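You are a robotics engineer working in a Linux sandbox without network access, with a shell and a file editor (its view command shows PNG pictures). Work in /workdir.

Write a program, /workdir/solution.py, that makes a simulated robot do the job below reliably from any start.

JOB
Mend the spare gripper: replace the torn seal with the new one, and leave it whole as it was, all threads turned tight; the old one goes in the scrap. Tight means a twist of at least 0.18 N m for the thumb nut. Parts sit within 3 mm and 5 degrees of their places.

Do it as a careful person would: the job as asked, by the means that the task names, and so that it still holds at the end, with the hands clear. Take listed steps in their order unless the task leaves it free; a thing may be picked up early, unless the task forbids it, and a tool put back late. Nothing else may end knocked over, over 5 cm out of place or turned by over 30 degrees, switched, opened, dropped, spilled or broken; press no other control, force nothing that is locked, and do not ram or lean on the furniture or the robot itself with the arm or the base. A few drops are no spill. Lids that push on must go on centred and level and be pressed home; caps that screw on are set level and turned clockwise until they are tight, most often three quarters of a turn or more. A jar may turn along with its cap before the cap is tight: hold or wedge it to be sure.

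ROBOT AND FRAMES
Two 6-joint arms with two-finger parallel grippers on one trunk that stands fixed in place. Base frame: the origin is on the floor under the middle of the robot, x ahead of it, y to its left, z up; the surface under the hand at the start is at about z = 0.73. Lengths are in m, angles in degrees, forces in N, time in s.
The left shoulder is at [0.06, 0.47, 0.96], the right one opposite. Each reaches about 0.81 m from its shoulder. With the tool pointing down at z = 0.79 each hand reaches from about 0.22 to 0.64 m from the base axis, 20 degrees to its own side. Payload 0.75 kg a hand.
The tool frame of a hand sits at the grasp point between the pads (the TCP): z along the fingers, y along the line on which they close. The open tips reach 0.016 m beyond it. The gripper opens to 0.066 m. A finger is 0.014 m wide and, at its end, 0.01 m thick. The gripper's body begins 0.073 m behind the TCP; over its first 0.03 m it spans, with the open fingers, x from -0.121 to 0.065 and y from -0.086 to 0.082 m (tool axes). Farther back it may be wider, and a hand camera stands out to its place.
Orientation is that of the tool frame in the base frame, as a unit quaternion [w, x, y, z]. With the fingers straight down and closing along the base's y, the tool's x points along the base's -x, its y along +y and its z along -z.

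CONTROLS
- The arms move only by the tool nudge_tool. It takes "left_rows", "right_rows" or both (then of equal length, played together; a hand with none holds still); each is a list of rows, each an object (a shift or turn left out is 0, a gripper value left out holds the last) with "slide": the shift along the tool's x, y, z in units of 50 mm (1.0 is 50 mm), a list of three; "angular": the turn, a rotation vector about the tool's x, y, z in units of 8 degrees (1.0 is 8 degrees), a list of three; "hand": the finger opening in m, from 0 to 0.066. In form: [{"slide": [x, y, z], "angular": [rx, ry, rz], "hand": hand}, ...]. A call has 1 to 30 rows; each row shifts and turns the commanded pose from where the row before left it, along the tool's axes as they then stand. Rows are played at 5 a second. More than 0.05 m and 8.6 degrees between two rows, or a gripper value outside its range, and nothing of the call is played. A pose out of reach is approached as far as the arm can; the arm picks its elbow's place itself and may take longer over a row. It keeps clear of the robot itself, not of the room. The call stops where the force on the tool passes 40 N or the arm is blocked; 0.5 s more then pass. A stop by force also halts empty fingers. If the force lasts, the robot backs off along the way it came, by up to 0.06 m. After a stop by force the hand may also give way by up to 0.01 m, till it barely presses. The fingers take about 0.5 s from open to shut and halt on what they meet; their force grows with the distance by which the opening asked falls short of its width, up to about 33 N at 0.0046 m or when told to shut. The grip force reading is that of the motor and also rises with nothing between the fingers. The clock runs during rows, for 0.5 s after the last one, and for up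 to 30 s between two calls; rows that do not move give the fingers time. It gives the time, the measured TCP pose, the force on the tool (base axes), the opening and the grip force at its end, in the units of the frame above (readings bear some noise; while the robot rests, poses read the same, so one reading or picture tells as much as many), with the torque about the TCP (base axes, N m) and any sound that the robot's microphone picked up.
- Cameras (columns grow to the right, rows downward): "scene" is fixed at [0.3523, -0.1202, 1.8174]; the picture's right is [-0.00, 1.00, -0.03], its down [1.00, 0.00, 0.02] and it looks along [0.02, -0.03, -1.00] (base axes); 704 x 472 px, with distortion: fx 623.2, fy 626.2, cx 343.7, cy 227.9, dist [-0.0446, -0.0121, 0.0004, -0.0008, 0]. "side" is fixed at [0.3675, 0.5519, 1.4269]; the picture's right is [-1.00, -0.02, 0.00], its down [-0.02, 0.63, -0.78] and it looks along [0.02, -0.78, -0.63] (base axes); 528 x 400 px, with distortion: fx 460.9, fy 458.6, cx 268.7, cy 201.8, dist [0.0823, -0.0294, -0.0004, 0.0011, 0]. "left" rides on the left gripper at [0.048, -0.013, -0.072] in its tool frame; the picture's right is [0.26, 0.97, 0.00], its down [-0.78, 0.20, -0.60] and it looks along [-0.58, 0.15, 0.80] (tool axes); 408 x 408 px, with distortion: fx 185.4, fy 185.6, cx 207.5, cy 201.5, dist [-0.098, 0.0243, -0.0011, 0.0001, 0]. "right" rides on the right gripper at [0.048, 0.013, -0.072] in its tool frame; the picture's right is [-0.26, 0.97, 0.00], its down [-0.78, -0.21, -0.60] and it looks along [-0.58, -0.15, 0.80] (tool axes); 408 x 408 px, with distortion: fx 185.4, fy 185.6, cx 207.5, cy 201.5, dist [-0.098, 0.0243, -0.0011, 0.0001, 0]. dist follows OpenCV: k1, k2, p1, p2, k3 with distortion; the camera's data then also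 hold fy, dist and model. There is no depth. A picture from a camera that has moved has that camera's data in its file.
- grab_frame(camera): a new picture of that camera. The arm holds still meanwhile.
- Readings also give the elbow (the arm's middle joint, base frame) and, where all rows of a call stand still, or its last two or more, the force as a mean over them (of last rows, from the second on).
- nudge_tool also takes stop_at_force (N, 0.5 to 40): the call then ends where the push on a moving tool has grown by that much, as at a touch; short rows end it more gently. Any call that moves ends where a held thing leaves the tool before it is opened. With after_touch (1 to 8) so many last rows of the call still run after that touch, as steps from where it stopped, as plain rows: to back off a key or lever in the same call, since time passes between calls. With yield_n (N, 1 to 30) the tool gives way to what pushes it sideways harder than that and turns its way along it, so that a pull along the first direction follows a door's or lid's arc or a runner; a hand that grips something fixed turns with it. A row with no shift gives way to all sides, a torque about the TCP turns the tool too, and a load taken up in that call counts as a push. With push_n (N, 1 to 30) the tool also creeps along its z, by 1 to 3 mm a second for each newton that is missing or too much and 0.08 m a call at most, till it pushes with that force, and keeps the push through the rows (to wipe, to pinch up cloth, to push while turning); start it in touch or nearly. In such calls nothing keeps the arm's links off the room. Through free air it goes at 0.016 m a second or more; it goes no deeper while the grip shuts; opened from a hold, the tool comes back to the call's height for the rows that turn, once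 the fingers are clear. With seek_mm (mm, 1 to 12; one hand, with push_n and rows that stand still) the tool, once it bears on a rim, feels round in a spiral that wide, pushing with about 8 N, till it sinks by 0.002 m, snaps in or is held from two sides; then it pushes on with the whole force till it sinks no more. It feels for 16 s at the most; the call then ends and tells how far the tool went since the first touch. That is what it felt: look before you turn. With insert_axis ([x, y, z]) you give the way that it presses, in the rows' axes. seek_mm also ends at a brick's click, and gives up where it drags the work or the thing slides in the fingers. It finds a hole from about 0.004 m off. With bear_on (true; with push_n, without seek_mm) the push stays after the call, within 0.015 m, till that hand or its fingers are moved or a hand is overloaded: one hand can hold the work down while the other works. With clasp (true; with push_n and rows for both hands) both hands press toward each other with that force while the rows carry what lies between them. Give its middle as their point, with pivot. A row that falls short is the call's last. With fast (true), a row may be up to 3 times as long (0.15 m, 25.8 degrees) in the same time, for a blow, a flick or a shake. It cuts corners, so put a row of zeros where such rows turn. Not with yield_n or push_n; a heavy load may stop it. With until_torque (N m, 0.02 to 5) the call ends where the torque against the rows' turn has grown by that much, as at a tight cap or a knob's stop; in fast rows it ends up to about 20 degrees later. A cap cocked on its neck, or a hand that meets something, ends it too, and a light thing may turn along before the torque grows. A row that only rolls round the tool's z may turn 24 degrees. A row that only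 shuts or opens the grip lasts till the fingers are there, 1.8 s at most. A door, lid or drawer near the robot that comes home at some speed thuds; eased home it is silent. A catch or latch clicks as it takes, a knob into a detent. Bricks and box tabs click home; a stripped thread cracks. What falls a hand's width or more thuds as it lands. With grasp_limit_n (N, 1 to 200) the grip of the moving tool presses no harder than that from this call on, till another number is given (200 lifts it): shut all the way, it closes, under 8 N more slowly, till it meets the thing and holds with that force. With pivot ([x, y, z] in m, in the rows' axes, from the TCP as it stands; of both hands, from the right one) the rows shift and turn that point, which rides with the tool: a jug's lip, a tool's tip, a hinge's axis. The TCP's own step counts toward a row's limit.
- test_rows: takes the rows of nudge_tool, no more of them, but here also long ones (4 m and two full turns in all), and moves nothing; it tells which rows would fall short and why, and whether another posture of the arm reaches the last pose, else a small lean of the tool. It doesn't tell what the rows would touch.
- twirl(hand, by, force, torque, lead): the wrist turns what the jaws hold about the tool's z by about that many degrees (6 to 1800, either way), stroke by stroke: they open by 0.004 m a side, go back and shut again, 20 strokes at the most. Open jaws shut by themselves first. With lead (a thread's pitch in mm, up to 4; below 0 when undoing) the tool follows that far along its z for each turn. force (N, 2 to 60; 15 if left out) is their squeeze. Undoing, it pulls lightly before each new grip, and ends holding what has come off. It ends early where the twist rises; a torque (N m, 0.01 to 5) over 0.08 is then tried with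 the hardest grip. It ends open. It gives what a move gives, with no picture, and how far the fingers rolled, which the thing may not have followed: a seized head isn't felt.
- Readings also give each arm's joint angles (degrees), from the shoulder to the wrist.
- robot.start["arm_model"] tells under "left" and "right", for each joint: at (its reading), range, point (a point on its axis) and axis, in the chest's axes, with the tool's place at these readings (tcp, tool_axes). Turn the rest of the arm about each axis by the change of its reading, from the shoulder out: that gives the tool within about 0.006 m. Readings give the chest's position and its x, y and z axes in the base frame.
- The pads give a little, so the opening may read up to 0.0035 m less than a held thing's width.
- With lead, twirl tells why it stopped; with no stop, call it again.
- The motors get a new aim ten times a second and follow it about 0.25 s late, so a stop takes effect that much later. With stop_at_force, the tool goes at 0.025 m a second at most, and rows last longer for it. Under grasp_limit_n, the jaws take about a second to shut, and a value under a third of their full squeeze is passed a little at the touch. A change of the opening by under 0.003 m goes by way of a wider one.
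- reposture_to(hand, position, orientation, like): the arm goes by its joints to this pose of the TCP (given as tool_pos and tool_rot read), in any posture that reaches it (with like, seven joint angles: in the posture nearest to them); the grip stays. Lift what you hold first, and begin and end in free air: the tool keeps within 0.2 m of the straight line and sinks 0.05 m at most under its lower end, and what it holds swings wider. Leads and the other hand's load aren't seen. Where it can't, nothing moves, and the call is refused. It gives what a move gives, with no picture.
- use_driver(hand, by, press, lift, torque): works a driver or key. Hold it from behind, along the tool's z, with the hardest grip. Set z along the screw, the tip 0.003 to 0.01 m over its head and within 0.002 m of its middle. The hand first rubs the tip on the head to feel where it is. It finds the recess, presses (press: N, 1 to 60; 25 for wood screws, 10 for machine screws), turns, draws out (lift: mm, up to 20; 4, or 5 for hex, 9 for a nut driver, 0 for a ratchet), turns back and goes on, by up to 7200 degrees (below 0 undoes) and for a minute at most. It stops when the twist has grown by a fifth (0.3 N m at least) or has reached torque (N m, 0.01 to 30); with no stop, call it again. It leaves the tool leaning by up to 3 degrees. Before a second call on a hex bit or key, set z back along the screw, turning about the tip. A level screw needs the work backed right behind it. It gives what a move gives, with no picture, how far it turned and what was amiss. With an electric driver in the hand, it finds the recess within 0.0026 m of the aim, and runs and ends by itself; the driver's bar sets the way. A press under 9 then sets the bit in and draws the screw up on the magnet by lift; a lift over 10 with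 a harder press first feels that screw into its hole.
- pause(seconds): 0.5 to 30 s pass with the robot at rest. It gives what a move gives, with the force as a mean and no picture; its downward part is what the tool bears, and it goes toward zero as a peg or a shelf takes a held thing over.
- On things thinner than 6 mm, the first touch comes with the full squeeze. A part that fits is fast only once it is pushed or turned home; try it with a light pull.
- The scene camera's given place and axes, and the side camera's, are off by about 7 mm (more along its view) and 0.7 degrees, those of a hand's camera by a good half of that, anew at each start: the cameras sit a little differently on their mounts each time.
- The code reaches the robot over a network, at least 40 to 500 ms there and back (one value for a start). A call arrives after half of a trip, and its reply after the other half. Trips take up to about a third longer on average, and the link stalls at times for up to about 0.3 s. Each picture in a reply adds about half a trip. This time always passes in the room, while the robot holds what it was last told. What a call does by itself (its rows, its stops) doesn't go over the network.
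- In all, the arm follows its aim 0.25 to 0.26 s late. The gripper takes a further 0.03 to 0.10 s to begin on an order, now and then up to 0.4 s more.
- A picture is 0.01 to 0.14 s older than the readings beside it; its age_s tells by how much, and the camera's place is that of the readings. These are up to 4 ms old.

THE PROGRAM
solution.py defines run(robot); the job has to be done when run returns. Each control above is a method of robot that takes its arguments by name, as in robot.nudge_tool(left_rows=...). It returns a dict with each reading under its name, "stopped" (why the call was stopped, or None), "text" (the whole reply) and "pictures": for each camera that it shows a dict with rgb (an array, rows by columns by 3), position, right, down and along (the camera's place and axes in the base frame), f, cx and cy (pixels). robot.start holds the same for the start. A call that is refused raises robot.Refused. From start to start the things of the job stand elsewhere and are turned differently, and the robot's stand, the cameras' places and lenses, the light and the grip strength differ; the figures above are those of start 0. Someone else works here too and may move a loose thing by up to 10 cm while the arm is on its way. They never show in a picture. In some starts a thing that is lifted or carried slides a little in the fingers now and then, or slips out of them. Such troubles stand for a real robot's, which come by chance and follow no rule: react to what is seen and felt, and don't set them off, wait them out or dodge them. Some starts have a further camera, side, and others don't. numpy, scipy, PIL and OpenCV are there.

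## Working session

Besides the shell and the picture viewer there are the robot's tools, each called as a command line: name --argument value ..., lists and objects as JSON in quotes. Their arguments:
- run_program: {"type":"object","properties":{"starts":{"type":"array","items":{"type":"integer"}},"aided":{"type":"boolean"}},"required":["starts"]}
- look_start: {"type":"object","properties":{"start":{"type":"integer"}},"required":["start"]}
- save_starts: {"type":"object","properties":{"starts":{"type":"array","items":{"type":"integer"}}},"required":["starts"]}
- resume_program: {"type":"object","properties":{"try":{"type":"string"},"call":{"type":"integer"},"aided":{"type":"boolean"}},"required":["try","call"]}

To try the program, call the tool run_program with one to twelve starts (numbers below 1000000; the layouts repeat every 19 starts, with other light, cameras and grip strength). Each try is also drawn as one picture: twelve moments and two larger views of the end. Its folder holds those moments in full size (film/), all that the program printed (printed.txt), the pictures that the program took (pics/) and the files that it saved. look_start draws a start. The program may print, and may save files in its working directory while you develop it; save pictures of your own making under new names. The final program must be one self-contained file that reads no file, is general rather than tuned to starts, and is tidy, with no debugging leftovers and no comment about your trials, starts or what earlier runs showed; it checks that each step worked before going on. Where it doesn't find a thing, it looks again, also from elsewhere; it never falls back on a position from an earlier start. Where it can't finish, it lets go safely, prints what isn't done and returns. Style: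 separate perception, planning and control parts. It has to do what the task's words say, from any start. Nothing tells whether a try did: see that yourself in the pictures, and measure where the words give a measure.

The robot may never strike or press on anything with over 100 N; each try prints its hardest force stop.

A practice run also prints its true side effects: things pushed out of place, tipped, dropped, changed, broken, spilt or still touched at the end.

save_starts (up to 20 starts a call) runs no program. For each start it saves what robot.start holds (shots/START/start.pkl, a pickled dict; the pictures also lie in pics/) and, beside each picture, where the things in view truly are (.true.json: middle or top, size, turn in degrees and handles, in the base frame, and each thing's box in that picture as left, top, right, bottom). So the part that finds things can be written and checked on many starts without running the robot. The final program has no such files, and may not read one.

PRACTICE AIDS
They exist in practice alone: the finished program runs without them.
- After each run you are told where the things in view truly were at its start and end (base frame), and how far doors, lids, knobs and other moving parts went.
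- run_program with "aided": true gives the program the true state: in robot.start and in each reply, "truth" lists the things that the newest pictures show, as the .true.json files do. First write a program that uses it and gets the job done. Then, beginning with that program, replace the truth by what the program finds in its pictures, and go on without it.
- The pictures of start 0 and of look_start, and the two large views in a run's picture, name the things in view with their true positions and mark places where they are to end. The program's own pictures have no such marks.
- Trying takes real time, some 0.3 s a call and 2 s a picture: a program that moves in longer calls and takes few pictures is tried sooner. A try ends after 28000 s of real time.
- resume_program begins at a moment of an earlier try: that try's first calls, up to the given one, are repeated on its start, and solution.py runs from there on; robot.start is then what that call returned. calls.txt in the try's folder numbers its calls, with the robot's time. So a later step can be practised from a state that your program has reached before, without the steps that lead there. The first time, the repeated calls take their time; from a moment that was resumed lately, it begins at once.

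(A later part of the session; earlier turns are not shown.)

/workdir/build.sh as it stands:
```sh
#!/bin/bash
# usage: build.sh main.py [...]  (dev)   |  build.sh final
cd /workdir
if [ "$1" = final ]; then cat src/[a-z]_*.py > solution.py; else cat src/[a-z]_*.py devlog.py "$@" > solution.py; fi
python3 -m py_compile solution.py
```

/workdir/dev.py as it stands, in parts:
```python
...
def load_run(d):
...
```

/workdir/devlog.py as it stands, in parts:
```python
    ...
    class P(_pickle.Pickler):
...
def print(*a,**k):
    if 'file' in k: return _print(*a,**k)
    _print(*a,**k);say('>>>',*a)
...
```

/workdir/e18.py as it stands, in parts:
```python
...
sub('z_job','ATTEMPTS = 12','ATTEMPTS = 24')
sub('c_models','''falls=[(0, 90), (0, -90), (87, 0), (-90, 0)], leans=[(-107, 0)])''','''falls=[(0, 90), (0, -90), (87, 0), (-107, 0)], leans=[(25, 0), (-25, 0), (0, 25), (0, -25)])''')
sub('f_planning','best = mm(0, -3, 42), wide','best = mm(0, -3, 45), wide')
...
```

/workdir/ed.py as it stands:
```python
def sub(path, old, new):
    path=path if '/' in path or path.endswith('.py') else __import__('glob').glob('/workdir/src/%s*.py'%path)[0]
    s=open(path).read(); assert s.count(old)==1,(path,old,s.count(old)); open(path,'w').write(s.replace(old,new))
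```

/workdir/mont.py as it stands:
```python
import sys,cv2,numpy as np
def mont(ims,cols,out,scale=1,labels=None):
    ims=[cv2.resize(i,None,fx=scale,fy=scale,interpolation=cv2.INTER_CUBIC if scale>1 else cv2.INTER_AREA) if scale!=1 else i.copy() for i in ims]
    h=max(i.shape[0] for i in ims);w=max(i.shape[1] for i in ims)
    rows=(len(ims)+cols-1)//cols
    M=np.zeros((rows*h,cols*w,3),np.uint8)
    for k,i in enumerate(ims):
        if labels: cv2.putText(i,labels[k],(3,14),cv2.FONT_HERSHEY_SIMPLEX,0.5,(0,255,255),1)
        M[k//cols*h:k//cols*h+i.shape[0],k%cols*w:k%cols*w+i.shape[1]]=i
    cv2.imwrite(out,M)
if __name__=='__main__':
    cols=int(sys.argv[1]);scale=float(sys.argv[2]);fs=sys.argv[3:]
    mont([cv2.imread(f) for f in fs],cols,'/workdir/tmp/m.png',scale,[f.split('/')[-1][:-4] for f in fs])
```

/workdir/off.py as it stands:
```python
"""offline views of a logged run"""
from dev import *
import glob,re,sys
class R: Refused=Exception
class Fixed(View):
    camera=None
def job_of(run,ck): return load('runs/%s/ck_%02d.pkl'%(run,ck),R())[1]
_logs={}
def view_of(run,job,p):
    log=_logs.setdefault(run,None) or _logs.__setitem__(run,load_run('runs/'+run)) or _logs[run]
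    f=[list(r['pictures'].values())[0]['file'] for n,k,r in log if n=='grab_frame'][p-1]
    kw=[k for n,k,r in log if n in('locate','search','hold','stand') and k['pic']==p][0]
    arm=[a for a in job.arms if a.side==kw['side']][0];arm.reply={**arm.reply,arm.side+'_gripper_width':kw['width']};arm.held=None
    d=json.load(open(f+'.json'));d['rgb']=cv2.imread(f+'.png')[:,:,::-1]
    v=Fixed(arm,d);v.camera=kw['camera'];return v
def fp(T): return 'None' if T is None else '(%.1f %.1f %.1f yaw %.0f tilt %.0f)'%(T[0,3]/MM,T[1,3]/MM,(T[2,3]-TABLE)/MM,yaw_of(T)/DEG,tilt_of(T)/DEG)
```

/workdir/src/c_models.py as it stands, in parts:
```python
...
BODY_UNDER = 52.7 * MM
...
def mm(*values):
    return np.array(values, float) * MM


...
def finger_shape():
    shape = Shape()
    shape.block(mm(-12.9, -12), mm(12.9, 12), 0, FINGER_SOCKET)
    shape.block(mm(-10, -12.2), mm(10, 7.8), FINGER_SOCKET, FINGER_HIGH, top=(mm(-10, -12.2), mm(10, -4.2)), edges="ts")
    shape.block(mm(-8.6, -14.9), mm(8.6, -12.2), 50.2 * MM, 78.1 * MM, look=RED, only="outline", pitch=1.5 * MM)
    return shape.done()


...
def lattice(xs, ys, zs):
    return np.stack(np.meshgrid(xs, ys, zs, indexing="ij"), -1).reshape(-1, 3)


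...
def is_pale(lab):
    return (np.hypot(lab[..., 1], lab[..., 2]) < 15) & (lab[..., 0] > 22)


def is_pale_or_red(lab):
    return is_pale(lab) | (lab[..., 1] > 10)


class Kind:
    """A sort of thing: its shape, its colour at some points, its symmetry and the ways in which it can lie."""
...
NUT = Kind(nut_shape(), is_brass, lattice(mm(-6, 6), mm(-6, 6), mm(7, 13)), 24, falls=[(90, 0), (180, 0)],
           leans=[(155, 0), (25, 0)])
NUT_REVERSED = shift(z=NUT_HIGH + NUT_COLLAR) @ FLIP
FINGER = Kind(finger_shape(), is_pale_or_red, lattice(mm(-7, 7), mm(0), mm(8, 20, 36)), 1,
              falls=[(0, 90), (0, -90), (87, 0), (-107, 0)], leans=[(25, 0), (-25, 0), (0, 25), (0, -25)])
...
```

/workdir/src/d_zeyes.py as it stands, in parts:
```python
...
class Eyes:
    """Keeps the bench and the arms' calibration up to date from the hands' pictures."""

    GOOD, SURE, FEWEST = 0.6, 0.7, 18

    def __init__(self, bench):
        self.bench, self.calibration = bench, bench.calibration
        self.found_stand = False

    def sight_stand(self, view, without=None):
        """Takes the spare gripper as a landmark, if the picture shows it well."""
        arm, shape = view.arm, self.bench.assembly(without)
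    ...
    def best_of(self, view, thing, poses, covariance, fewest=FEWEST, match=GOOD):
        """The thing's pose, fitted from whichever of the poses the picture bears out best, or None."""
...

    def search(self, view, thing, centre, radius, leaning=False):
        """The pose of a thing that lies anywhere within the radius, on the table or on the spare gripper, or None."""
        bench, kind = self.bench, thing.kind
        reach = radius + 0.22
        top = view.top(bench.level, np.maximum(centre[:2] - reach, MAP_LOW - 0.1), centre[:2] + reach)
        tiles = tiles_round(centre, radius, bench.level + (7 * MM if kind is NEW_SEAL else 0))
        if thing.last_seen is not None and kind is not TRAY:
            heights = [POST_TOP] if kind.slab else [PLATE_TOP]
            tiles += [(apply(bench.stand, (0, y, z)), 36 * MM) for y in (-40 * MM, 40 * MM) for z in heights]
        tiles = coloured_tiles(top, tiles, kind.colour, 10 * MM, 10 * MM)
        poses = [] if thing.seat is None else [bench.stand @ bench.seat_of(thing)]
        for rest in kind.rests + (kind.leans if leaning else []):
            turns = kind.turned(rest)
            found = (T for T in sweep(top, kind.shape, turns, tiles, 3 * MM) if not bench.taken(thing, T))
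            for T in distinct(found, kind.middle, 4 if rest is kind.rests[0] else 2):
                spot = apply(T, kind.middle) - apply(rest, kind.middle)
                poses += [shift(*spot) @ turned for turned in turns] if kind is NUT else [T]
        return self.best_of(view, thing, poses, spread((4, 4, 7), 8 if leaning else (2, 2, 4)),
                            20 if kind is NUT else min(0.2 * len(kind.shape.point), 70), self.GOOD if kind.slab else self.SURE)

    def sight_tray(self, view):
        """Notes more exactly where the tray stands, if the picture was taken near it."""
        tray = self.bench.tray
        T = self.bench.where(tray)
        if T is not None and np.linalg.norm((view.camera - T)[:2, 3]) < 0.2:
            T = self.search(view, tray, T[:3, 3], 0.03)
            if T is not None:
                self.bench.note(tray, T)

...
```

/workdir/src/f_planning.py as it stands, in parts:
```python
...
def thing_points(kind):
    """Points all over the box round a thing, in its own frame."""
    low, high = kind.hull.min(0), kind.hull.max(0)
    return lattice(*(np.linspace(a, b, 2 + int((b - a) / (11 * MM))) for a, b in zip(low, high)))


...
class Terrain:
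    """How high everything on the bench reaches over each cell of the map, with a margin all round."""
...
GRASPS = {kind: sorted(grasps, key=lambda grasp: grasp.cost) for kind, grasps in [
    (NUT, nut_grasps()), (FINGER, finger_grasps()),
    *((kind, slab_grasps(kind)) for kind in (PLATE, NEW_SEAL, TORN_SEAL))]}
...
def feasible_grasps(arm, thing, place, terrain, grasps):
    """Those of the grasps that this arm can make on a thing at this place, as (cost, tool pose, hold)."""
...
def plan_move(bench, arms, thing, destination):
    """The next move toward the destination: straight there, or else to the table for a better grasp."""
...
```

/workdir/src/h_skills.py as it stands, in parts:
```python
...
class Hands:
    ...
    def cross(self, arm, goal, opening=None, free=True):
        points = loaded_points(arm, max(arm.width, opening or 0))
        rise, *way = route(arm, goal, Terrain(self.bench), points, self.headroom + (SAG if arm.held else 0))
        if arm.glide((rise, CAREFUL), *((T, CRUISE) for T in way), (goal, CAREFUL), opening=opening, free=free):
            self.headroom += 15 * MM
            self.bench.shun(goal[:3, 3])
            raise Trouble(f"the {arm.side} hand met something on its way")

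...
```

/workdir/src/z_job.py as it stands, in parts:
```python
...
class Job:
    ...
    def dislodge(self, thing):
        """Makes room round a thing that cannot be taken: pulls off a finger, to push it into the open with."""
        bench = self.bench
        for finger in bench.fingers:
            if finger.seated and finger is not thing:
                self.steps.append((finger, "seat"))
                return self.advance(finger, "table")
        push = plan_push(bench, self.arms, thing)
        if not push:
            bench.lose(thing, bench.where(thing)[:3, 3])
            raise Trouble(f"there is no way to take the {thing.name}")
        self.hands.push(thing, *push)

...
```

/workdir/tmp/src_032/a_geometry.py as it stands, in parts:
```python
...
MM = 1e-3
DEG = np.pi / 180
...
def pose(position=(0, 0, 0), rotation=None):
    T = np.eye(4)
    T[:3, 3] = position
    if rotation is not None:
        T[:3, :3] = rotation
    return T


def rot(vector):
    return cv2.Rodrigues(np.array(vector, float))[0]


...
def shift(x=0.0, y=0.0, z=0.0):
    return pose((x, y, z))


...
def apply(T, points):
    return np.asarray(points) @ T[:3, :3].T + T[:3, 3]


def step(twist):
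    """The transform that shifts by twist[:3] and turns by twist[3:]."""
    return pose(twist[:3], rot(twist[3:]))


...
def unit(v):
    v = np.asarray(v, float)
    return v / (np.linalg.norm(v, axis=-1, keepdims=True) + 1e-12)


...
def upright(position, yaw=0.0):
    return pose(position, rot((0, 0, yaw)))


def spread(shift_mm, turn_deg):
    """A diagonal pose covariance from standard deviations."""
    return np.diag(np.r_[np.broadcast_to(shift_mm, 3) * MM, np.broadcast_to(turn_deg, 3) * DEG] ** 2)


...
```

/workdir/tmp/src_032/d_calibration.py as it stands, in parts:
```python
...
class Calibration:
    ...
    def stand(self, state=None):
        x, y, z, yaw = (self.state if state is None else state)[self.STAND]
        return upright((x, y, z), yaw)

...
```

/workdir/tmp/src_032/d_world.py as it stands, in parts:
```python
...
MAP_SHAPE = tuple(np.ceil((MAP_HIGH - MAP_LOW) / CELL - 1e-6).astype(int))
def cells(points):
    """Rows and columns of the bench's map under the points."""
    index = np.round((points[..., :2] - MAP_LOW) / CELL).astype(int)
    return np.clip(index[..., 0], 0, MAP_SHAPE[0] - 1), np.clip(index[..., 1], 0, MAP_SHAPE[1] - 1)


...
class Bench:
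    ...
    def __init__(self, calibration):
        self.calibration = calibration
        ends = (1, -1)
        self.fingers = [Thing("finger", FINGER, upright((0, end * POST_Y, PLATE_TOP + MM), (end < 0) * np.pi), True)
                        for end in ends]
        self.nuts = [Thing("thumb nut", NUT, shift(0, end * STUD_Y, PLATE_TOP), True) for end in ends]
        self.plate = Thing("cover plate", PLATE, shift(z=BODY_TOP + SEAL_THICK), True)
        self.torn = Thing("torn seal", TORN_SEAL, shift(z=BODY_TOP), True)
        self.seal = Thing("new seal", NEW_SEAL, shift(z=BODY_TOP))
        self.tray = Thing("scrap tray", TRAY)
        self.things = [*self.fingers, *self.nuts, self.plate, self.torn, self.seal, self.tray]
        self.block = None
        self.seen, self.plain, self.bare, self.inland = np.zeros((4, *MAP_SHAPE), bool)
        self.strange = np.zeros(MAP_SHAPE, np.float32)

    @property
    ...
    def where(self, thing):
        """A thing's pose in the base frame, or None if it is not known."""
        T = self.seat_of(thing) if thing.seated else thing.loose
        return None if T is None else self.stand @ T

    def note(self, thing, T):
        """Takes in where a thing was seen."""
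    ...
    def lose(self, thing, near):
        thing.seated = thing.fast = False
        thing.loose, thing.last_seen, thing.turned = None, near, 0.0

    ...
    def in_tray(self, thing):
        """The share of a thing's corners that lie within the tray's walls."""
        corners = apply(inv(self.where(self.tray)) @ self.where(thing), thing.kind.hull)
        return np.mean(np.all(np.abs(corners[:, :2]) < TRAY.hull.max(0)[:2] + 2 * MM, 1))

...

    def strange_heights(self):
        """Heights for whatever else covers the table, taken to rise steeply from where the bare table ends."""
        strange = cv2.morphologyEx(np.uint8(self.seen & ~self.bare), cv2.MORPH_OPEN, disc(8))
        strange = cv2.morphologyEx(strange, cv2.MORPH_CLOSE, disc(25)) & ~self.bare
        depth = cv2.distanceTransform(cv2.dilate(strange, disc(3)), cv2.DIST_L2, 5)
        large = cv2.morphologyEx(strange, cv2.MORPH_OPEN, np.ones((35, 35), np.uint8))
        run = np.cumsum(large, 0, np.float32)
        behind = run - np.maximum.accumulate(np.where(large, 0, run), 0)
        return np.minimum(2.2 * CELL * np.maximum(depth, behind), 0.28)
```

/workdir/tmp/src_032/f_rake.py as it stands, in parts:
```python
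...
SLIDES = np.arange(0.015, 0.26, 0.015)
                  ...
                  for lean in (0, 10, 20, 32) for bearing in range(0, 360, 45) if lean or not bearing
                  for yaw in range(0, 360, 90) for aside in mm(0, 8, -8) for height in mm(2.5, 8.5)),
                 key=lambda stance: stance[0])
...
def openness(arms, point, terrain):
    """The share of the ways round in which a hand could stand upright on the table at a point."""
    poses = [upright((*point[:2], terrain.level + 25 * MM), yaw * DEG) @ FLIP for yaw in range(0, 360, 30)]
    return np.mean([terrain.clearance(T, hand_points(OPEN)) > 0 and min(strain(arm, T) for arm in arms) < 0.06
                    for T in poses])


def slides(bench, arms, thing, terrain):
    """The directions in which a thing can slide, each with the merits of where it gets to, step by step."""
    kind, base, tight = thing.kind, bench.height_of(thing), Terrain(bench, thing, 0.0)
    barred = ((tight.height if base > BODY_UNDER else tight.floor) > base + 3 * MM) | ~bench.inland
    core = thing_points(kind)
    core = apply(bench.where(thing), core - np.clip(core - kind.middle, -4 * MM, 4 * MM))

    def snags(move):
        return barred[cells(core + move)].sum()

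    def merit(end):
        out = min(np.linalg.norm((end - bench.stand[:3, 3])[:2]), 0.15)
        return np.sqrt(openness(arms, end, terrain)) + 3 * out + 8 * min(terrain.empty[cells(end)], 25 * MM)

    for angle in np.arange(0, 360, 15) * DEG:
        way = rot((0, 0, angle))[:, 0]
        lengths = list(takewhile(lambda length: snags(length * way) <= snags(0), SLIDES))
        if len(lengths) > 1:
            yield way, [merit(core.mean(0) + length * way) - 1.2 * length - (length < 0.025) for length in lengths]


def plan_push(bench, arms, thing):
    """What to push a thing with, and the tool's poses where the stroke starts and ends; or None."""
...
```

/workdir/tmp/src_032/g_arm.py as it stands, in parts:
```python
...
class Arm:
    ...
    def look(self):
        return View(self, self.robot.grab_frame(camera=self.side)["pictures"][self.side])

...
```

View /workdir/tmp/m.png

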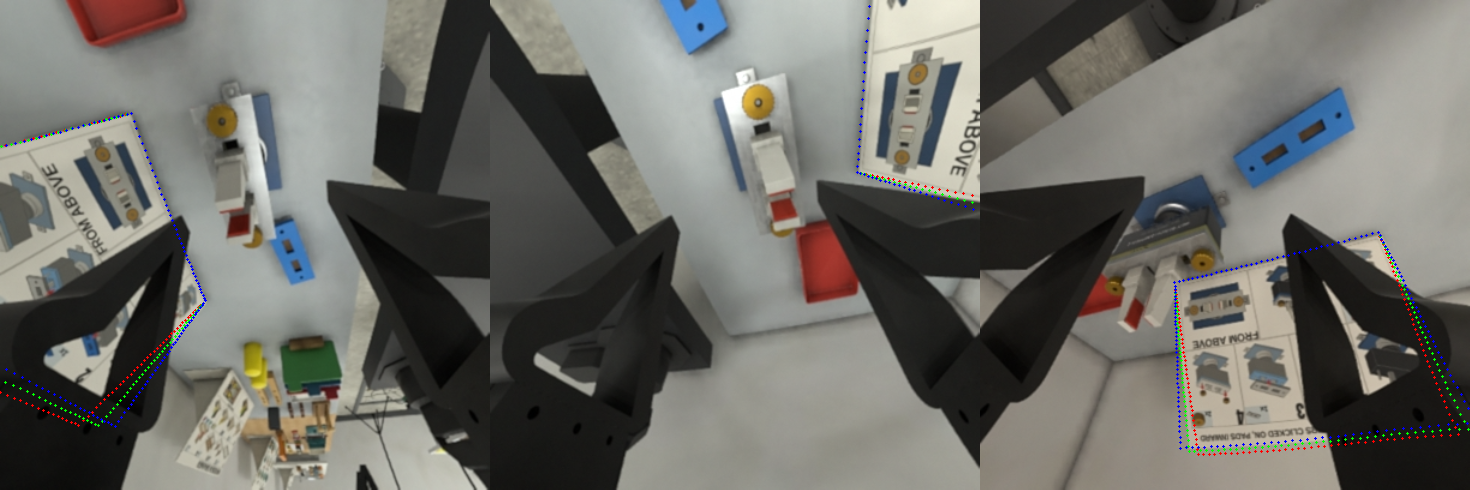

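```bash
cd /workdir && cat > t32.py <<'E'
"""nuts along the leaflet's foot"""
from off import *
from multiprocessing import Pool
def case(a):
    run,y,yaw,rest,cut,scale=a
    job=job_of(run,8);b=job.bench;log=_L[run]
    L,off=log
    edge=upright(np.array((*L['centre'][:2],.73))+off,L['yaw']*DEG)
    p=apply(edge,(y,-.0965-.0135,0))
    nut=b.nuts[0];b.lose(nut,None);b.strange=np.maximum(b.strange-cut,0)*scale
    T=upright(p,yaw*DEG)@NUT.rests[rest]
    if p[1]>b.stand[1,3]+.16: return '-'
    ter=Terrain(b,nut)
    for k in range(3):
        b.note(nut,T)
        if any(any(feasible_grasps(arm,nut,T,ter,GRASPS[NUT])) for arm in job.arms): return 'G12'[k]
        sw=plan_push(b,job.arms,nut) if k<2 else None
        if not sw: return 'x' if k==0 else 's'
        d=sw[2][:3,3]-sw[1][:3,3];T=shift(*(d-unit(d)*9*MM))@T
_L={}
runs=['034_start28','034_start30']
for run in runs:
    tr=load_run('runs/'+run)[0][2]['truth'];b=job_of(run,8).bench
    L=[t for t in tr if t['name']=='leaflet'][0];c=[t for t in tr if t['name']=='cover plate'][0]['centre']
    _L[run]=L,b.stand[:3,3]-(*c[:2],.73);print(L,c)
with Pool(2) as P:
  for run in runs:
    for cut,scale in eval(sys.argv[1]):
        print(run,cut,scale,*[''.join(P.map(case,[(run,y,yaw,rest,cut,scale) for y in (.2,.16,.12,.08,.04,0)])) for rest,yaw in((0,0),(1,0),(1,45),(1,90),(2,0))],flush=True)
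E
time python3 t32.py "[(0,1),(.015,.9),(.028,.88)]"
```

```text
{'name': 'leaflet', 'centre': [0.668, -0.014, 0.863], 'size': [0.42, 0.193, 0.265], 'yaw': -93.0, 'tilt': 0, 'foot_top_z': [0.73, 0.995]} [0.414, -0.13, 0.856]
{'name': 'leaflet', 'centre': [0.636, -0.017, 0.863], 'size': [0.42, 0.193, 0.265], 'yaw': -83.0, 'tilt': 0, 'foot_top_z': [0.73, 0.995]} [0.364, -0.13, 0.856]
034_start28 0 1 xxxxxs sxxxxs sxxxxs 2xxxxs xxxxxs
034_start28 0.015 0.9 111xss 12xxss 1sssss 22ssss 111xss
034_start28 0.028 0.88 11111s 11112s 1111ss 111111 1111ss
034_start30 0 1 1xxxxx 1xxxxx 1xxxxx xxxxxx 1xxxxx
034_start30 0.015 0.9 G1x11x 1xx2sx 12x2sx 11x1sx 11x2sx
034_start30 0.028 0.88 G11G11 111211 1111s1 111111 1111s2
real	4m11.246s
user	7m44.826s
sys	0m2.247s
```

```bash
cd /workdir && cat devlog.py x_monkey.py; ls x_*.py; grep -n "CHECKPOINT" runs/034_start22/dev.txt; sed -n 170,180p runs/034_start22/calls.txt | cut -c1-150
```

```text
import pickle as _pickle, os as _os, time as _time, traceback as _tb
np.set_printoptions(precision=2,suppress=True,linewidth=190)
def fmt(t): return '[%s | %s]'%(' '.join('%.1f'%(x/MM) for x in t[:3]),' '.join('%.1f'%(x/DEG) for x in t[3:]))
def fp(T): return 'None' if T is None else '(%.1f %.1f %.1f yaw %.0f tilt %.0f)'%(T[0,3]/MM,T[1,3]/MM,(T[2,3]-TABLE)/MM,yaw_of(T)/DEG,tilt_of(T)/DEG)
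def ft(T):
    l,y=lean_and_yaw(T);return '(%.1f %.1f %.1f yaw %.0f lean %.0f)'%(T[0,3]/MM,T[1,3]/MM,(T[2,3]-TABLE)/MM,y/DEG,np.linalg.norm(l)/DEG)
_KINDS=('PLATE','NEW_SEAL','TORN_SEAL','NUT','FINGER','TRAY')
def _dump(obj,path,robot):
    G=globals()
    class P(_pickle.Pickler):
        def persistent_id(p,o):
            if o is robot: return ('robot',)
            if isinstance(o,type) and G.get(o.__name__) is o and o.__module__==Logged.__module__: return ('cls',o.__name__)
            if isinstance(o,Kind): return ('cls',[k for k in _KINDS if G[k] is o][0])
    with open(path,'wb') as f: P(f).dump(obj)
def _load(path,robot):
    G=globals()
    class U(_pickle.Unpickler):
        def persistent_load(u,i): return robot if i[0]=='robot' else G[i[1]]
    return U(open(path,'rb')).load()
class Logged:
    def __init__(s, robot):
        s._r = robot; s.start = robot.start; s.Refused = robot.Refused; s.log = [("start", {}, s._strip(robot.start))]; s.calls=0; s.truth=robot.start.get('truth',[]); s.time=0; s.pics=0
    @staticmethod
    def _strip(r):
        r = dict(r)
        r["pictures"] = {c: {k: v for k, v in p.items() if k != "rgb"} for c, p in (r.get("pictures") or {}).items()}
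        return r
    def __getattr__(s, name):
        def call(**kw):
            s.calls+=1; r = getattr(s._r, name)(**kw); s.time=r.get('time',s.time)
            s.log.append((name, kw, s._strip(r)))
            if name=='grab_frame': s.truth=r.get('truth',[]); s.pics+=1; s.raw=r['pictures'][kw['camera']]
            if r.get('stopped') or r.get('heard'): say('  !',r.get('stopped'),r.get('heard'))
            return r
        return call
    def note(s, kind, **kw):
        s.log.append((kind, kw, {}))
    def save(s):
        _dump(s.log,"log.pkl",s)
    def checkpoint(s,name,obj):
        _dump((s.calls,obj),'ck_%s.pkl'%name,s); say('CHECKPOINT',name)
    def restore(s,path):
        s.calls,obj=_load(path,s)
        return obj
ROBOT=None
def say(*a):
    with open('dev.txt','a') as f: print('%4d %4.0f'%(ROBOT.calls,ROBOT.time) if ROBOT else '',*a,file=f)
def _after(cls,name,f):
    old=getattr(cls,name)
    def new(self,*a,**k):
        t=_time.process_time();n=ROBOT.calls if ROBOT else 0
        r=old(self,*a,**k);f(self,r,a,k,_time.process_time()-t,(ROBOT.calls if ROBOT else 0)-n);return r
    setattr(cls,name,new)
def _before(cls,name,f):
    old=getattr(cls,name)
    def new(self,*a,**k): f(self,a,k);return old(self,*a,**k)
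    setattr(cls,name,new)
_TRUE={'finger':'gripper finger','new seal':'seal','scrap tray':'scrap tray'}
def _true(thing,T):
    if not ROBOT or T is None: return ''
    c=apply(T,thing.kind.middle);ts=[t for t in ROBOT.truth if t['name']==_TRUE.get(thing.name,thing.name) and 'centre' in t]
    if not ts: return ''
    t=min(ts,key=lambda t:np.linalg.norm(c-t['centre']));return 'true-bel %s tilt %s'%((t['centre']-c)/MM,t.get('tilt'))
_last={}
_refit=refit
def refit(*a,**k):
    _last['fit']=f=_refit(*a,**k);_last.setdefault('all',[]).append(f);return f
def _fits():
    fs=[f for f in _last.pop('all',[]) if f]
    return ' '.join('m%.2f/n%.0f'%(f.match,f.count) for f in sorted(fs,key=lambda f:-f.score)[:3])
def _note(kind,view,**kw):
    if ROBOT: ROBOT.note(kind,pic=view.number,side=view.arm.side,q=view.q,mount=view.arm.mount,width=view.width_,camera=view.camera,**kw)
def _view(s,r,a,k,dt,n): s.number=ROBOT.pics if ROBOT else 0;s.width_=s.arm.width;s.raw=a[1]
_after(View,'__init__',_view)
_sight=Eyes.sight_stand
def sight_stand(s,view,*a,**k):
    before=inv(s.bench.stand)@view.camera@inv(view.arm.mount);t=_time.process_time();r=_sight(s,view,*a,**k);f=_last.get('fit')
    seen=inv(f.T)@inv(view.arm.mount) if f else before
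    say('  stand p%d'%view.number,view.arm.side,r,_fits(),'innov',fmt(np.r_[seen[:3,3]-before[:3,3],rotvec(seen[:3,:3]@before[:3,:3].T)]),'%.1fs'%(_time.process_time()-t))
    _note('stand',view,ok=r,fit=f,on={i:(t.seated,t.fast) for i,t in enumerate(s.bench.things)},stand=s.bench.stand,held=view.arm.held and (view.arm.held.thing.name,view.arm.held.T));return r
Eyes.sight_stand=sight_stand
def _loc(s,r,a,k,dt,n):
    say('  locate p%d'%a[0].number,a[1].name,fp(r),_fits(),fmt(gap(s.bench.where(a[1]),r)) if r is not None else 'expected '+fp(s.bench.where(a[1])),_true(a[1],r if r is not None else s.bench.where(a[1])))
    _note('locate',a[0],name=a[1].name,T=r,prior=s.bench.where(a[1]))
_after(Eyes,'locate',_loc)
def _search(s,r,a,k,dt,n):
    say('  search p%d'%a[0].number,a[1].name,a[4:],fp(r),_fits(),_true(a[1],r),'%.1fs'%dt);_note('search',a[0],name=a[1].name,T=r,centre=a[2],radius=a[3])
_after(Eyes,'search',_search)
_hold=Eyes.check_hold
def check_hold(s,view):
    h=view.arm.held;T=h.T;r=_hold(s,view);say('  hold p%d'%view.number,r,_fits(),fmt(gap(T,h.T)),_true(h.thing,view.arm.tool@h.T));_note('hold',view,name=h.thing.name,T=h.T,prior=T);return r
Eyes.check_hold=check_hold
def _settle(s,r,a,k,dt,n):
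    p=a[1] if len(a)>1 else np.zeros(3)
    if n or not r: say('  settle',r,n,'miss',fmt(np.r_[apply(s.tool,p)-apply(a[0],p),rotvec(s.tool[:3,:3]@a[0][:3,:3].T)]))
_after(Arm,'settle',_settle)
def _state(tag):
    def f(s,r,a,k,dt,n): say('  '+tag,'%.1f'%(a[0]/MM),'tool',ft(s.tool),'part',fp(s.tool@s.held.T) if s.held else '','F',s.force,'w %.1f'%(s.width/MM))
    return f
for _n in ('sink','stir','grip'): _after(Arm,_n,_state(_n))
_after(Arm,'roll',lambda s,r,a,k,dt,n:say('  roll %.0f'%(a[0]/DEG),'q5 %.0f'%(s.q[5]/DEG),'twist %.3f'%s.twist,ft(s.tool),'F',s.force,'w %.1f'%(s.width/MM)) if s.width<.03 else 0)
_after(Hands,'cross',lambda s,r,a,k,dt,n:say('  went',a[0].side,ft(a[0].tool),'miss',(a[0].tool[:3,3]-a[1][:3,3])/MM,'F',a[0].force))
_before(Hands,'let_go',lambda s,a,k:say('  let go',fp(a[0].tool@a[0].held.T),'F',a[0].force))
_before(Job,'bring',lambda s,a,k:(ROBOT.checkpoint('%02d'%(12-len(s.steps)),s),say('BRING',a[0].name,a[1])))
_plan_move=plan_move
def plan_move(*a):
    t=_time.process_time();p=_plan_move(*a)
    say(' plan',*((p.arm.side,'final' if p.final else '','cost %.2f'%p.cost,'from',fp(p.place),'tool',ft(p.tool),'to',fp(p.goal),'tool',ft(p.goal@inv(p.hold.T))) if p else ('NONE',)),'%.1fs'%(_time.process_time()-t));return p
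_plan_push=plan_push
def plan_push(*a):
    t=_time.process_time();p=_plan_push(*a)
    say(' push',*((p[0].arm.side,'rake' if p[0].rake else 'jaws',fp(a[0].where(a[2])),ft(p[1]),ft(p[2])) if p else ('NONE',)),'%.1fs'%(_time.process_time()-t));return p
_run=run
_print=print
def print(*a,**k):
    if 'file' in k: return _print(*a,**k)
    _print(*a,**k);say('>>>',*a)
def main(robot): _run(robot)
def resume(robot,path):
    job=robot.restore(path)
    for arm in job.arms: arm.reply=robot.start
    Job.__init__=lambda s,robot:s.__dict__.update(job.__dict__)
    Job.survey=lambda s:0
    _run(robot)
def run(robot):
    global ROBOT
    ROBOT=robot=Logged(robot)
    try: main(robot)
    except Exception: print(_tb.format_exc())
    finally: robot.save();say('END',robot.pics,'pictures')

import random as _random
RATE={'thumb nut':.022,'finger':.003,'cover plate':.008,'new seal':.008,'torn seal':.008}
_send=Arm.send
_rng=_random.Random()
def _send_drop(s,rows,**o):
    if s.held and len(rows)>3 and DROPS[0]<4:
        for k in range(1,len(rows)-2):
            if _rng.random()<RATE[s.held.thing.name]:
                held=s.held
                stopped=_send(s,rows[:k-1],**o) if k>30 else None
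                if stopped: return stopped
                s.held=None;DROPS[0]+=1
                stopped=_send(s,[*rows[k-1 if k>30 else 0:k],(rows[k][0],min(OPEN,s.width+.008)),*rows[k+1:k+2]])
                s.held=held
                if stopped: return stopped
                at=s.tool@held.T;vv=s.tool[:3,:3]@rows[k][0][:3]/.2
                _send(s,[(np.zeros(6),None)]*4)
                ROBOT.grab_frame(camera='scene')
                name=_TRUE.get(held.thing.name,held.thing.name)
                say('  !! MONKEY dropped',held.thing.name,'at',fp(at),'v',vv,'now',[(np.round(np.array(t['centre'])*1e3-(0,0,730)).tolist(),t.get('tilt')) for t in ROBOT.truth if t['name']==name and 'centre' in t])
                raise Slipped(f"the {held.thing.name} slipped out of the jaws")
    return _send(s,rows,**o)
DROPS=[0]
Arm.send=_send_drop
x_ck.py
x_ds.py
x_monkey.py
x_res.py
x_survey.py
13:  16   38 CHECKPOINT 00
26:  30   73 CHECKPOINT 01
37:  41   97 CHECKPOINT 02
79: 106  240 CHECKPOINT 03
108: 155  356 CHECKPOINT 04
118: 166  383 CHECKPOINT 05
170 391.1 s nudge_tool
171 392.8 s nudge_tool
172 397.8 s nudge_tool
173 399.2 s nudge_tool
174 399.3 s grab_frame
175 400.7 s nudge_tool
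176 403.3 s nudge_tool
177 407.7 s nudge_tool
178 407.8 s grab_frame
179 423.2 s nudge_tool
180 423.3 s grab_frame
```

```bash
cd /workdir && cat src/g_arm.py
```

```text
# ----------------------------------------------------------------------------
# Control: one arm
# ----------------------------------------------------------------------------

class Trouble(Exception):
    """A step did not work."""


class Slipped(Trouble):
    """The held thing has left the jaws."""


class Missing(Exception):
    """A thing is nowhere to be seen."""


def reading_pose(reply, side):
    w, x, y, z = reply[side + "_tool_rot"]
    return pose(reply[side + "_tool_pos"], Rotation.from_quat([x, y, z, w]).as_matrix())


class Friction:
    """Kalman filter over how far each joint's command must lie from its reading: by its sag, and by its play either
    way. The rows are relative, so it also finds by how much the robot's command has drifted from the one kept here."""

    PLAY = np.array([0.14, 0.55, 0.36, 0.15, 0.19, 0.18]) * DEG
    STRAY = np.array([0.08, 0.2, 0.18, 0.08, 0.12, 0.1]) * DEG
    WEIGHT = np.array([-1.15, -0.3, -0.4, 0.55]) * DEG

    def __init__(self, linkage):
        self.linkage = linkage
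        self.state = np.r_[np.zeros(6), self.PLAY, self.WEIGHT]
        self.covariance = np.diag(np.r_[self.STRAY, 0.22 * self.PLAY, np.full(4, 0.2 * DEG), np.zeros(6)] ** 2)

    @staticmethod
    def slope(q, way):
        upper, fore = np.sin(q[1]), np.sin(q[1] + q[2])
        weight = np.zeros((6, 4))
        weight[1], weight[2, 2] = (upper, fore, 0, way[1] * max(upper, 0)), fore
        return np.c_[np.eye(6), np.diag(way), weight]

    def aim(self, q, way=np.zeros(6)):
        """The command that brings joints, each moving its way, to these angles; with no way, the one that rests there."""
        return q + self.slope(q, way) @ self.state

    def doubt_command(self, q, angles):
        lever = self.linkage.jacobian(q, np.zeros(3)) * angles
        self.covariance[-6:, -6:] += lever @ lever.T

    def learn(self, q, way, short, travel):
        """Takes in how far each joint fell short of its aim after a move in free air; returns the command's drift."""
        keep = np.r_[np.full(6, np.exp(-0.1 - travel / (10 * DEG))), np.ones(16)]
        P = self.covariance * np.outer(keep, keep)
        P[:6, :6] += np.diag((1 - keep[:6] ** 2) * self.STRAY ** 2)
        moved = np.abs(way) == 1
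        slope = np.c_[self.slope(q, way), -np.linalg.inv(self.linkage.jacobian(q, np.zeros(3)))][moved]
        doubt = slope @ P @ slope.T + np.eye(moved.sum()) * (0.06 * DEG) ** 2
        gain, limit = P @ slope.T @ np.linalg.inv(doubt), 3 * np.sqrt(np.diag(doubt))
        state = np.r_[self.state, np.zeros(6)]
        state = keep * state + gain @ np.clip(short[moved] + slope @ (state - keep * state), -limit, limit)
        state[6:12] = np.clip(state[6:12], 0.5 * self.PLAY, 1.8 * self.PLAY)
        self.state, self.covariance = state[:-6], P - gain @ slope @ P
        return step(state[-6:])


class Arm:
    """Moves one hand to true poses in spite of its joints' offsets, sag and friction."""

    def __init__(self, robot, side, linkage, calibration):
        self.robot, self.side, self.linkage, self.calibration = robot, side, linkage, calibration
        self.reply = robot.start
        self.given_mount = inv(reading_pose(self.reply, side)) @ Picture(robot.start["pictures"][side]).reported
        self.mount = self.given_mount
        self.friction = Friction(linkage)
        self.command = linkage.tool(self.friction.aim(self.q))
        self.friction.doubt_command(self.q, 0.7 * DEG)
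        self.held = None
        self.heard = ""
        self.sightings = 0

    @property
    def q(self):
        return self.linkage.angles(reading_pose(self.reply, self.side))

    @property
    def tool(self):
        return self.calibration.true_tool(self.side, self.q)

    @property
    def width(self):
        return self.reply[self.side + "_gripper_width"]

    @property
    def force(self):
        return np.array(self.reply[self.side + "_wrist_force"])

    @property
    def twist(self):
        """The torque that resists a clockwise roll."""
        return -reading_pose(self.reply, self.side)[:3, 2] @ self.reply[self.side + "_moment"]

    def angles_for(self, T):
        return self.calibration.angles_for(self.side, T)

    def look(self):
        return View(self, self.robot.grab_frame(camera=self.side)["pictures"][self.side])

    def send(self, rows, **options):
        """Plays rows of (twist, opening); returns why the arm stopped early, if it did."""
        for first in range(0, len(rows), 30):
            batch, command = [], self.command
            for move, opening in rows[first:first + 30]:
                batch.append({"slide": (move[:3] / 0.05).tolist(), "angular": (move[3:] / (8 * DEG)).tolist()})
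                if opening is not None:
                    batch[-1]["hand"] = float(opening)
                command = command @ step(move)
            self.reply = self.robot.nudge_tool(**{self.side + "_rows": batch}, **options)
            stopped = self.reply["stopped"]
            self.command = reading_pose(self.reply, self.side) if stopped else command
            self.friction.doubt_command(self.q, 1.5 * Friction.PLAY if stopped else 0.025 * DEG)
            self.heard += " " + str(self.reply.get("heard") or "")
            if self.held and (self.width < 6 * MM or "left the tool" in (stopped or "")):
                raise Slipped(f"the {self.held.thing.name} slipped out of the jaws")
            if stopped:
                return stopped
        return None

    def rows_to(self, aims, opening=None):
        """The rows that command these angles one after another."""
        rows, here = [], self.command
        for q in aims:
            target = self.linkage.tool(q)
            whole = gap(here, target)
            parts = int(np.ceil(max(np.linalg.norm(whole[:3]) / 0.048, np.linalg.norm(whole[3:]) / (8.4 * DEG), 1e-6)))
            for remaining in range(parts, 0, -1):
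                move = gap(here, target) / remaining
                rows.append((move, None if rows else opening))
                here = here @ step(move)
        return rows

    def follow(self, path, opening=None, free=True, **options):
        """Runs along a list of angles, leading each joint by its friction, and relaxes at the end."""
        start = here = self.q
        way, aims = np.zeros(6), []
        for q in path:
            way, here = np.clip(way + (q - here) / (0.05 * DEG), -1, 1), q
            aims.append(self.friction.aim(q, way))
        stopped = self.send(self.rows_to([*aims, aims[-1], aims[-1], self.friction.aim(here)], opening), **options)
        if free and not stopped:
            self.command = self.friction.learn(here, way, here - self.q, np.abs(here - start)[:3].max()) @ self.command
        return stopped

    def glide(self, *legs, **options):
        """Moves the tool along straight legs, each a pose and a pace per row, with eased corners and ends."""
        track = [self.tool]
        for T, pace in legs:
            track += trace(track[-1], T, self.angles_for, pace)
        return self.follow(eased(np.array([self.q, *map(self.angles_for, track[1:])])), **options)

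    def relax(self, opening=None):
        """Takes the push off the hand where it stands, and then sets the jaws."""
        rows = self.rows_to([self.friction.aim(self.q)])
        self.send(rows if opening is None else [*rows, (np.zeros(6), opening), (np.zeros(6), None)])

    def grip(self, opening):
        """Sets the jaws, a little higher up if their tips catch on what is under them; returns how wide they stand."""
        for _ in range(3):
            if not self.send([(np.zeros(6), opening), (np.zeros(6), None)]):
                return self.width
            self.sink(-1.5 * MM)
        raise Trouble(f"the {self.side} jaws are blocked")

    def roll(self, angle, rate=22 * DEG, **options):
        count = int(np.ceil(abs(angle) / rate))
        return self.send([(np.r_[np.zeros(5), angle / count], None)] * count, **options)

    def lever(self, point):
        """How a point of the tool moves, and the tool turns, with each joint."""
        return self.linkage.jacobian(self.q, apply(reading_pose(self.reply, self.side), point))

    def settle(self, T, point=(0, 0, 0), across=1.0 * MM, height=1.5 * MM, spin=1.0 * DEG, tries=3, free=True):
        """Brings a point of the tool to where it is with the tool at T, by the shoulder and the wrist if they can."""
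        for left in range(tries, -1, -1):
            now = self.tool
            miss = np.r_[apply(T, point) - apply(now, point), rotvec(T[:3, :3] @ now[:3, :3].T)]
            sideways, askew = np.linalg.norm(miss[:2]), np.linalg.norm(miss[3:5]) > 1.6 * DEG
            if sideways < across and abs(miss[2]) < height and abs(miss[5]) < spin and not askew:
                return True
            if not left:
                return False
            change = self.angles_for(T) - self.q
            if not askew and sideways < 3 * MM and abs(miss[2]) < 6 * MM:
                used = [True, True, abs(miss[2]) > 0.8 * height, abs(miss[5]) > 0.6 * spin]
                joints, axes = np.array([3, 4, 1, 5])[used], np.array([0, 1, 2, 5])[used]
                change = np.zeros(6)
                change[joints] = np.linalg.lstsq(self.lever(point)[np.ix_(axes, joints)], miss[axes], rcond=None)[0]
            if self.follow([self.q + change], free=free):
                return False

    def lifted(self, T, height):
        """The pose from which the shoulder alone lowers the tool by that height to T."""
        q = self.angles_for(T)
        q[1] += height / self.linkage.jacobian(q)[2, 1]
        return self.calibration.true_tool(self.side, q)

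    def sink(self, depth):
        """Lowers the tool by the shoulder alone, so that the other joints' friction cannot bend its way."""
        change = np.eye(6)[1] * -depth / self.lever(np.zeros(3))[2, 1]
        return self.follow([self.q + part * change for part in (0.25, 0.5, 0.75, 1)], free=False)

    def stir(self, depth, point, centre, radius):
        """Bears down like sink while the wrist leads a point of the tool in a spiral round a centre nearby."""
        lever = self.lever(point)
        down = np.eye(6)[1] * -depth / lever[2, 1]
        sideways = np.eye(6)[:, 3:5] @ np.linalg.inv(lever[:2, 3:5])
        spiral = [radius * np.sin(np.pi * part) * rot((0, 0, 6 * np.pi * part))[:2, 0] for part in np.linspace(0, 1, 22)]
        return self.follow([self.q + down + sideways @ (centre + offset) for offset in spiral], free=False)
```

```bash
cd /workdir && cat > e20.py <<'E'
from ed import sub
sub('c_models','''def is_pale_or_red(lab):
    return is_pale(lab) | (lab[..., 1] > 10)


''','')
sub('c_models','FINGER = Kind(finger_shape(), is_pale_or_red, lattice(mm(-7, 7), mm(0), mm(8, 20, 36)), 1,','FINGER = Kind(finger_shape(), is_pale, lattice(mm(-10, 10), mm(-8, 0, 8), mm(5, 13, 21)), 1,')
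sub('d_world','''    def strange_heights(self):''','''    def pare(self):
        """Gives up some of the margin by which the strange things were at first taken to be larger than they look."""
        if self.spare_margins:
            self.strange = np.maximum(0.94 * self.strange - 13 * MM, 0)
            self.spare_margins -= 1

    def strange_heights(self):''')
sub('d_world','''        self.strange = np.zeros(MAP_SHAPE, np.float32)
''','''        self.strange, self.spare_margins = np.zeros(MAP_SHAPE, np.float32), 2
''')
sub('z_job','''        push = plan_push(bench, self.arms, thing)
''','''        push = plan_push(bench, self.arms, thing)
        bench.pare()
''')
sub('f_rake','for height in mm(2.5, 8.5)),','for height in mm(2.5, 8.5, 35)),')
sub('f_rake','''    barred = ((tight.height if base > BODY_UNDER else tight.floor) > base + 3 * MM) | ~bench.inland
    core = thing_points(kind)
    core = apply(bench.where(thing), core - np.clip(core - kind.middle, -4 * MM, 4 * MM))

    def snags(move):
        return barred[cells(core + move)].sum()

    def merit(end):
        out = min(np.linalg.norm((end - bench.stand[:3, 3])[:2]), 0.15)
        return np.sqrt(openness(arms, end, terrain)) + 3 * out + 8 * min(terrain.empty[cells(end)], 25 * MM)

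    for angle in np.arange(0, 360, 15) * DEG:
        way = rot((0, 0, angle))[:, 0]
        lengths = list(takewhile(lambda length: snags(length * way) <= snags(0), SLIDES))
        if len(lengths) > 1:
            yield way, [merit(core.mean(0) + length * way) - 1.2 * length - (length < 0.025) for length in lengths]
''','''    barriers = np.where(bench.inland, tight.height if base > BODY_UNDER else tight.floor, np.inf) + bench.level
    place, core = bench.where(thing), thing_points(kind)
    core = apply(place, core - np.clip(core - kind.middle, -4 * MM, 4 * MM))
    core = core[barriers[cells(core)] < core[:, 2] + 3 * MM]
    downhill = kind.slab * np.sign(place[2, 2]) * place[:3, 2]

    def free(move):
        swept = core + np.linspace(0, 1, 2 + int(np.linalg.norm(move) / (3 * MM)))[:, None, None] * move
        return np.all(barriers[cells(swept)] < core[:, 2] + 3 * MM)

    def merit(way, length):
        end = apply(place, kind.middle) + length * way
        out = min(np.linalg.norm((end - bench.stand[:3, 3])[:2]), 0.15)
        room = np.sqrt(openness(arms, end, terrain)) + 3 * out + 8 * min(terrain.empty[cells(end)], 25 * MM)
        return room + 30 * min(length, 0.045) * (way @ downhill) - 1.2 * length - (length < 0.025)

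    for angle in np.arange(0, 360, 15) * DEG:
        way = rot((0, 0, angle))[:, 0]
        merits = [merit(way, length) for length in takewhile(lambda length: free(length * way), SLIDES)]
        if len(merits) > 1:
            yield way, merits
''')
sub('f_rake','''    """The directions in which a thing can slide, each with the merits of where it gets to, step by step."""''','''    """The directions in which a thing can slide, each with the merits of where it gets to, step by step.
    A slab that leans on something is best pushed off it."""''')
sub('d_zeyes','def search(self, view, thing, centre, radius, leaning=False):','def search(self, view, thing, centre, radius, leaning=False, match=GOOD):')
sub('d_zeyes','''        return self.best_of(view, thing, poses, spread((4, 4, 7), 8 if leaning else (2, 2, 4)),
                            20 if kind is NUT else min(0.2 * len(kind.shape.point), 70), self.GOOD if kind.slab else self.SURE)
''','''        fewest = 20 if kind is NUT else min(0.2 * len(kind.shape.point), 70)
        return self.best_of(view, thing, poses, spread((4, 4, 7), 8 if leaning else (2, 2, 4)), fewest,
                            match if kind.slab else self.SURE)
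''')
sub('d_zeyes','T = self.search(view, tray, T[:3, 3], 0.03)','T = self.search(view, tray, T[:3, 3], 0.03, match=self.CLEAR)')
sub('d_zeyes','GOOD, SURE, FEWEST = 0.6, 0.7, 18','GOOD, SURE, CLEAR, FEWEST = 0.6, 0.7, 0.8, 18')
E
python3 e20.py && ./build.sh && cat dev.py | head -40
cat > t33.py <<'E'
"""leaning slabs on the tray; finger colour test on all logged finger fits"""
from off import *
import time
run='034_start22';job=job_of(run,5);b=job.bench;b.spare_margins=2
tr=b.where(b.tray);print(fp(tr))
for inside in (1,0):
  for side in (-1,1):
    for tilt in (32,40,48,57,70,85):
        # lower edge on the floor, underside on the wall's top
        z0=3.5*MM*inside;run_=(30*MM-z0)/np.tan(tilt*DEG);d=1 if inside else -1
        wall=side*(57 if inside else 60)*MM;foot=wall-side*d*run_
        up=np.array([side*d*np.cos(tilt*DEG),0,np.sin(tilt*DEG)]);n=np.array([-side*d*np.sin(tilt*DEG),0,np.cos(tilt*DEG)])
        y=np.array([0,1.,0]);T=tr@pose(np.array([foot,0,z0])+27*MM*up,np.c_[np.cross(y,n),y,n])
        b.lose(b.torn,None);b.note(b.torn,T);t=time.time()
        p=plan_move(b,job.arms,b.torn,'tray')
        s='' if p else plan_push(b,job.arms,b.torn)
        print(inside,side,tilt,b.in_tray(b.torn),'grasp %s'%p.final if p else s and (bool(s[0].rake),fp(s[1]),np.round((s[2]-s[1])[:2,3]/MM)),'%.0fs'%(time.time()-t),flush=True)
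E
python3 t33.py
```

```text
import glob,pickle,json,sys,os
for _f in sorted(glob.glob('/workdir/src/[a-z]_*.py')):
    exec(compile(open(_f).read(),_f,'exec'))
from mont import mont
np.set_printoptions(precision=2,suppress=True,linewidth=170)
def load_pic(path):
    d=json.load(open(path+'.json')); d['rgb']=cv2.imread(path+'.png')[:,:,::-1]
    return Picture(d)
def overlay(pic,items,scale=4,box=None,pad=15,size=None,gamma=1.0):
    outs=[Outline(pic,s,T,b) for s,T,b in items]
    px=np.concatenate([o.pixel for o in outs])
    if box is None:
        if len(px)==0: box=(0,0,pic.width,pic.height)
        else:
            lo=np.maximum(px.min(0)-pad,0).astype(int);hi=np.minimum(px.max(0)+pad,[pic.width,pic.height]).astype(int)
            box=(lo[0],lo[1],hi[0],hi[1])
    if size: scale=size/max(box[2]-box[0],box[3]-box[1])
    im=cv2.resize(pic.rgb[box[1]:box[3],box[0]:box[2],::-1],None,fx=scale,fy=scale,interpolation=cv2.INTER_CUBIC)
    im=(255*(im/255.)**gamma).astype(np.uint8)
    cols=[(0,255,0),(255,0,255),(255,255,0),(0,128,255)]
    for k,o in enumerate(outs):
        for p in o.pixel:
            q=((p-box[:2]+.5)*scale-.5)*16
            cv2.circle(im,(int(q[0]),int(q[1])),16,cols[k%4],-1,cv2.LINE_AA,4)
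    return im
def fmt(t): return '[%s | %s]'%(' '.join('%6.1f'%(x/MM) for x in t[:3]),' '.join('%5.1f'%(x/DEG) for x in t[3:]))
def qpose(p,q): return pose(p,Rotation.from_quat([q[1],q[2],q[3],q[0]]).as_matrix())
def bundle(build,par,free,groups,rounds=4,sig=0.7,prior_sd=2.0,verbose=True):
    """build(par,key)->Shape; groups: dict(T,prior,cov,views=[(pic,key,blockers)])"""
    p0=dict(par)
    for it in range(rounds):
        n=len(free);H=np.eye(n)/prior_sd**2;g=np.array([(p0[k]-par[k])/prior_sd**2 for k in free]);back=[];ss=0;sw=0
        cache={}
        for G in groups:
            A=np.zeros((6+n,6+n));b=np.zeros(6+n)
            for pic,key,bl in G['views']:
                if key not in cache:
                    s=build(par,key);ds=[]
                    for k in free:
                        e=1e-4
(457.8 -442.9 -0.8 yaw -0 tilt 0)
1 -1 32 1.0 (False, '(247.1 -442.8 19.2 yaw -0 tilt 160)', array([39.,  0.])) 4s
1 -1 40 0.75 (False, '(321.8 -470.9 29.8 yaw -165 tilt 148)', array([52., 14.])) 3s
1 -1 48 0.75 (False, '(317.0 -465.5 22.3 yaw 15 tilt 160)', array([52., 14.])) 3s
1 -1 57 0.75 (False, '(313.1 -467.5 22.2 yaw -75 tilt 160)', array([52., 14.])) 3s
1 -1 70 0.75 (False, '(249.0 -484.2 23.8 yaw -75 tilt 148)', array([67., 18.])) 3s
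1 -1 85 1.0 (False, '(273.2 -479.5 22.6 yaw -165 tilt 160)', array([67., 18.])) 3s
1 1 32 1.0 (False, '(613.0 -436.6 24.3 yaw 90 tilt 148)', array([-39.,   0.])) 4s
1 1 40 0.75 (False, '(620.3 -436.7 24.3 yaw 90 tilt 148)', array([-54.,   0.])) 2s
1 1 48 0.75 (False, '(623.7 -436.7 24.3 yaw 90 tilt 148)', array([-54.,   0.])) 2s
1 1 57 0.75 (False, '(636.9 -445.3 22.3 yaw 180 tilt 160)', array([-54.,   0.])) 2s
1 1 70 0.75 (False, '(631.2 -469.1 22.6 yaw 75 tilt 160)', array([-67.,  18.])) 1s
1 1 85 1.0 (False, '(625.5 -467.5 22.6 yaw 75 tilt 160)', array([-67.,  18.])) 2s
0 -1 32 0.0 None 0s
0 -1 40 0.5 (False, '(380.0 -317.1 22.2 yaw 180 tilt 160)', array([  0., -84.])) 3s
0 -1 48 0.5 (False, '(374.3 -337.6 20.3 yaw 90 tilt 170)', array([  0., -39.])) 3s
0 -1 57 0.5 (False, '(440.9 -352.4 50.2 yaw 0 tilt 180)', array([-20., -34.])) 3s
0 -1 70 0.5 (False, '(459.3 -481.9 23.7 yaw 0 tilt 180)', array([-34.,  20.])) 3s
0 -1 85 0.25 (False, '(466.0 -512.9 24.9 yaw -135 tilt 170)', array([-38.,  38.])) 3s
0 1 32 0.0 None 0s
0 1 40 0.5 (False, '(522.1 -327.1 51.7 yaw -180 tilt 160)', array([  0., -84.])) 1s
0 1 48 0.5 (False, '(499.8 -339.5 52.8 yaw 105 tilt 170)', array([ 14., -52.])) 1s
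0 1 57 0.5 (False, '(459.1 -375.5 23.7 yaw 0 tilt 180)', array([ 28., -28.])) 1s
0 1 70 0.5 (False, '(456.3 -403.9 23.7 yaw 0 tilt 180)', array([ 34., -20.])) 2s
0 1 85 0.25 (False, '(449.6 -372.9 24.9 yaw 45 tilt 170)', array([ 38., -38.])) 2s
```

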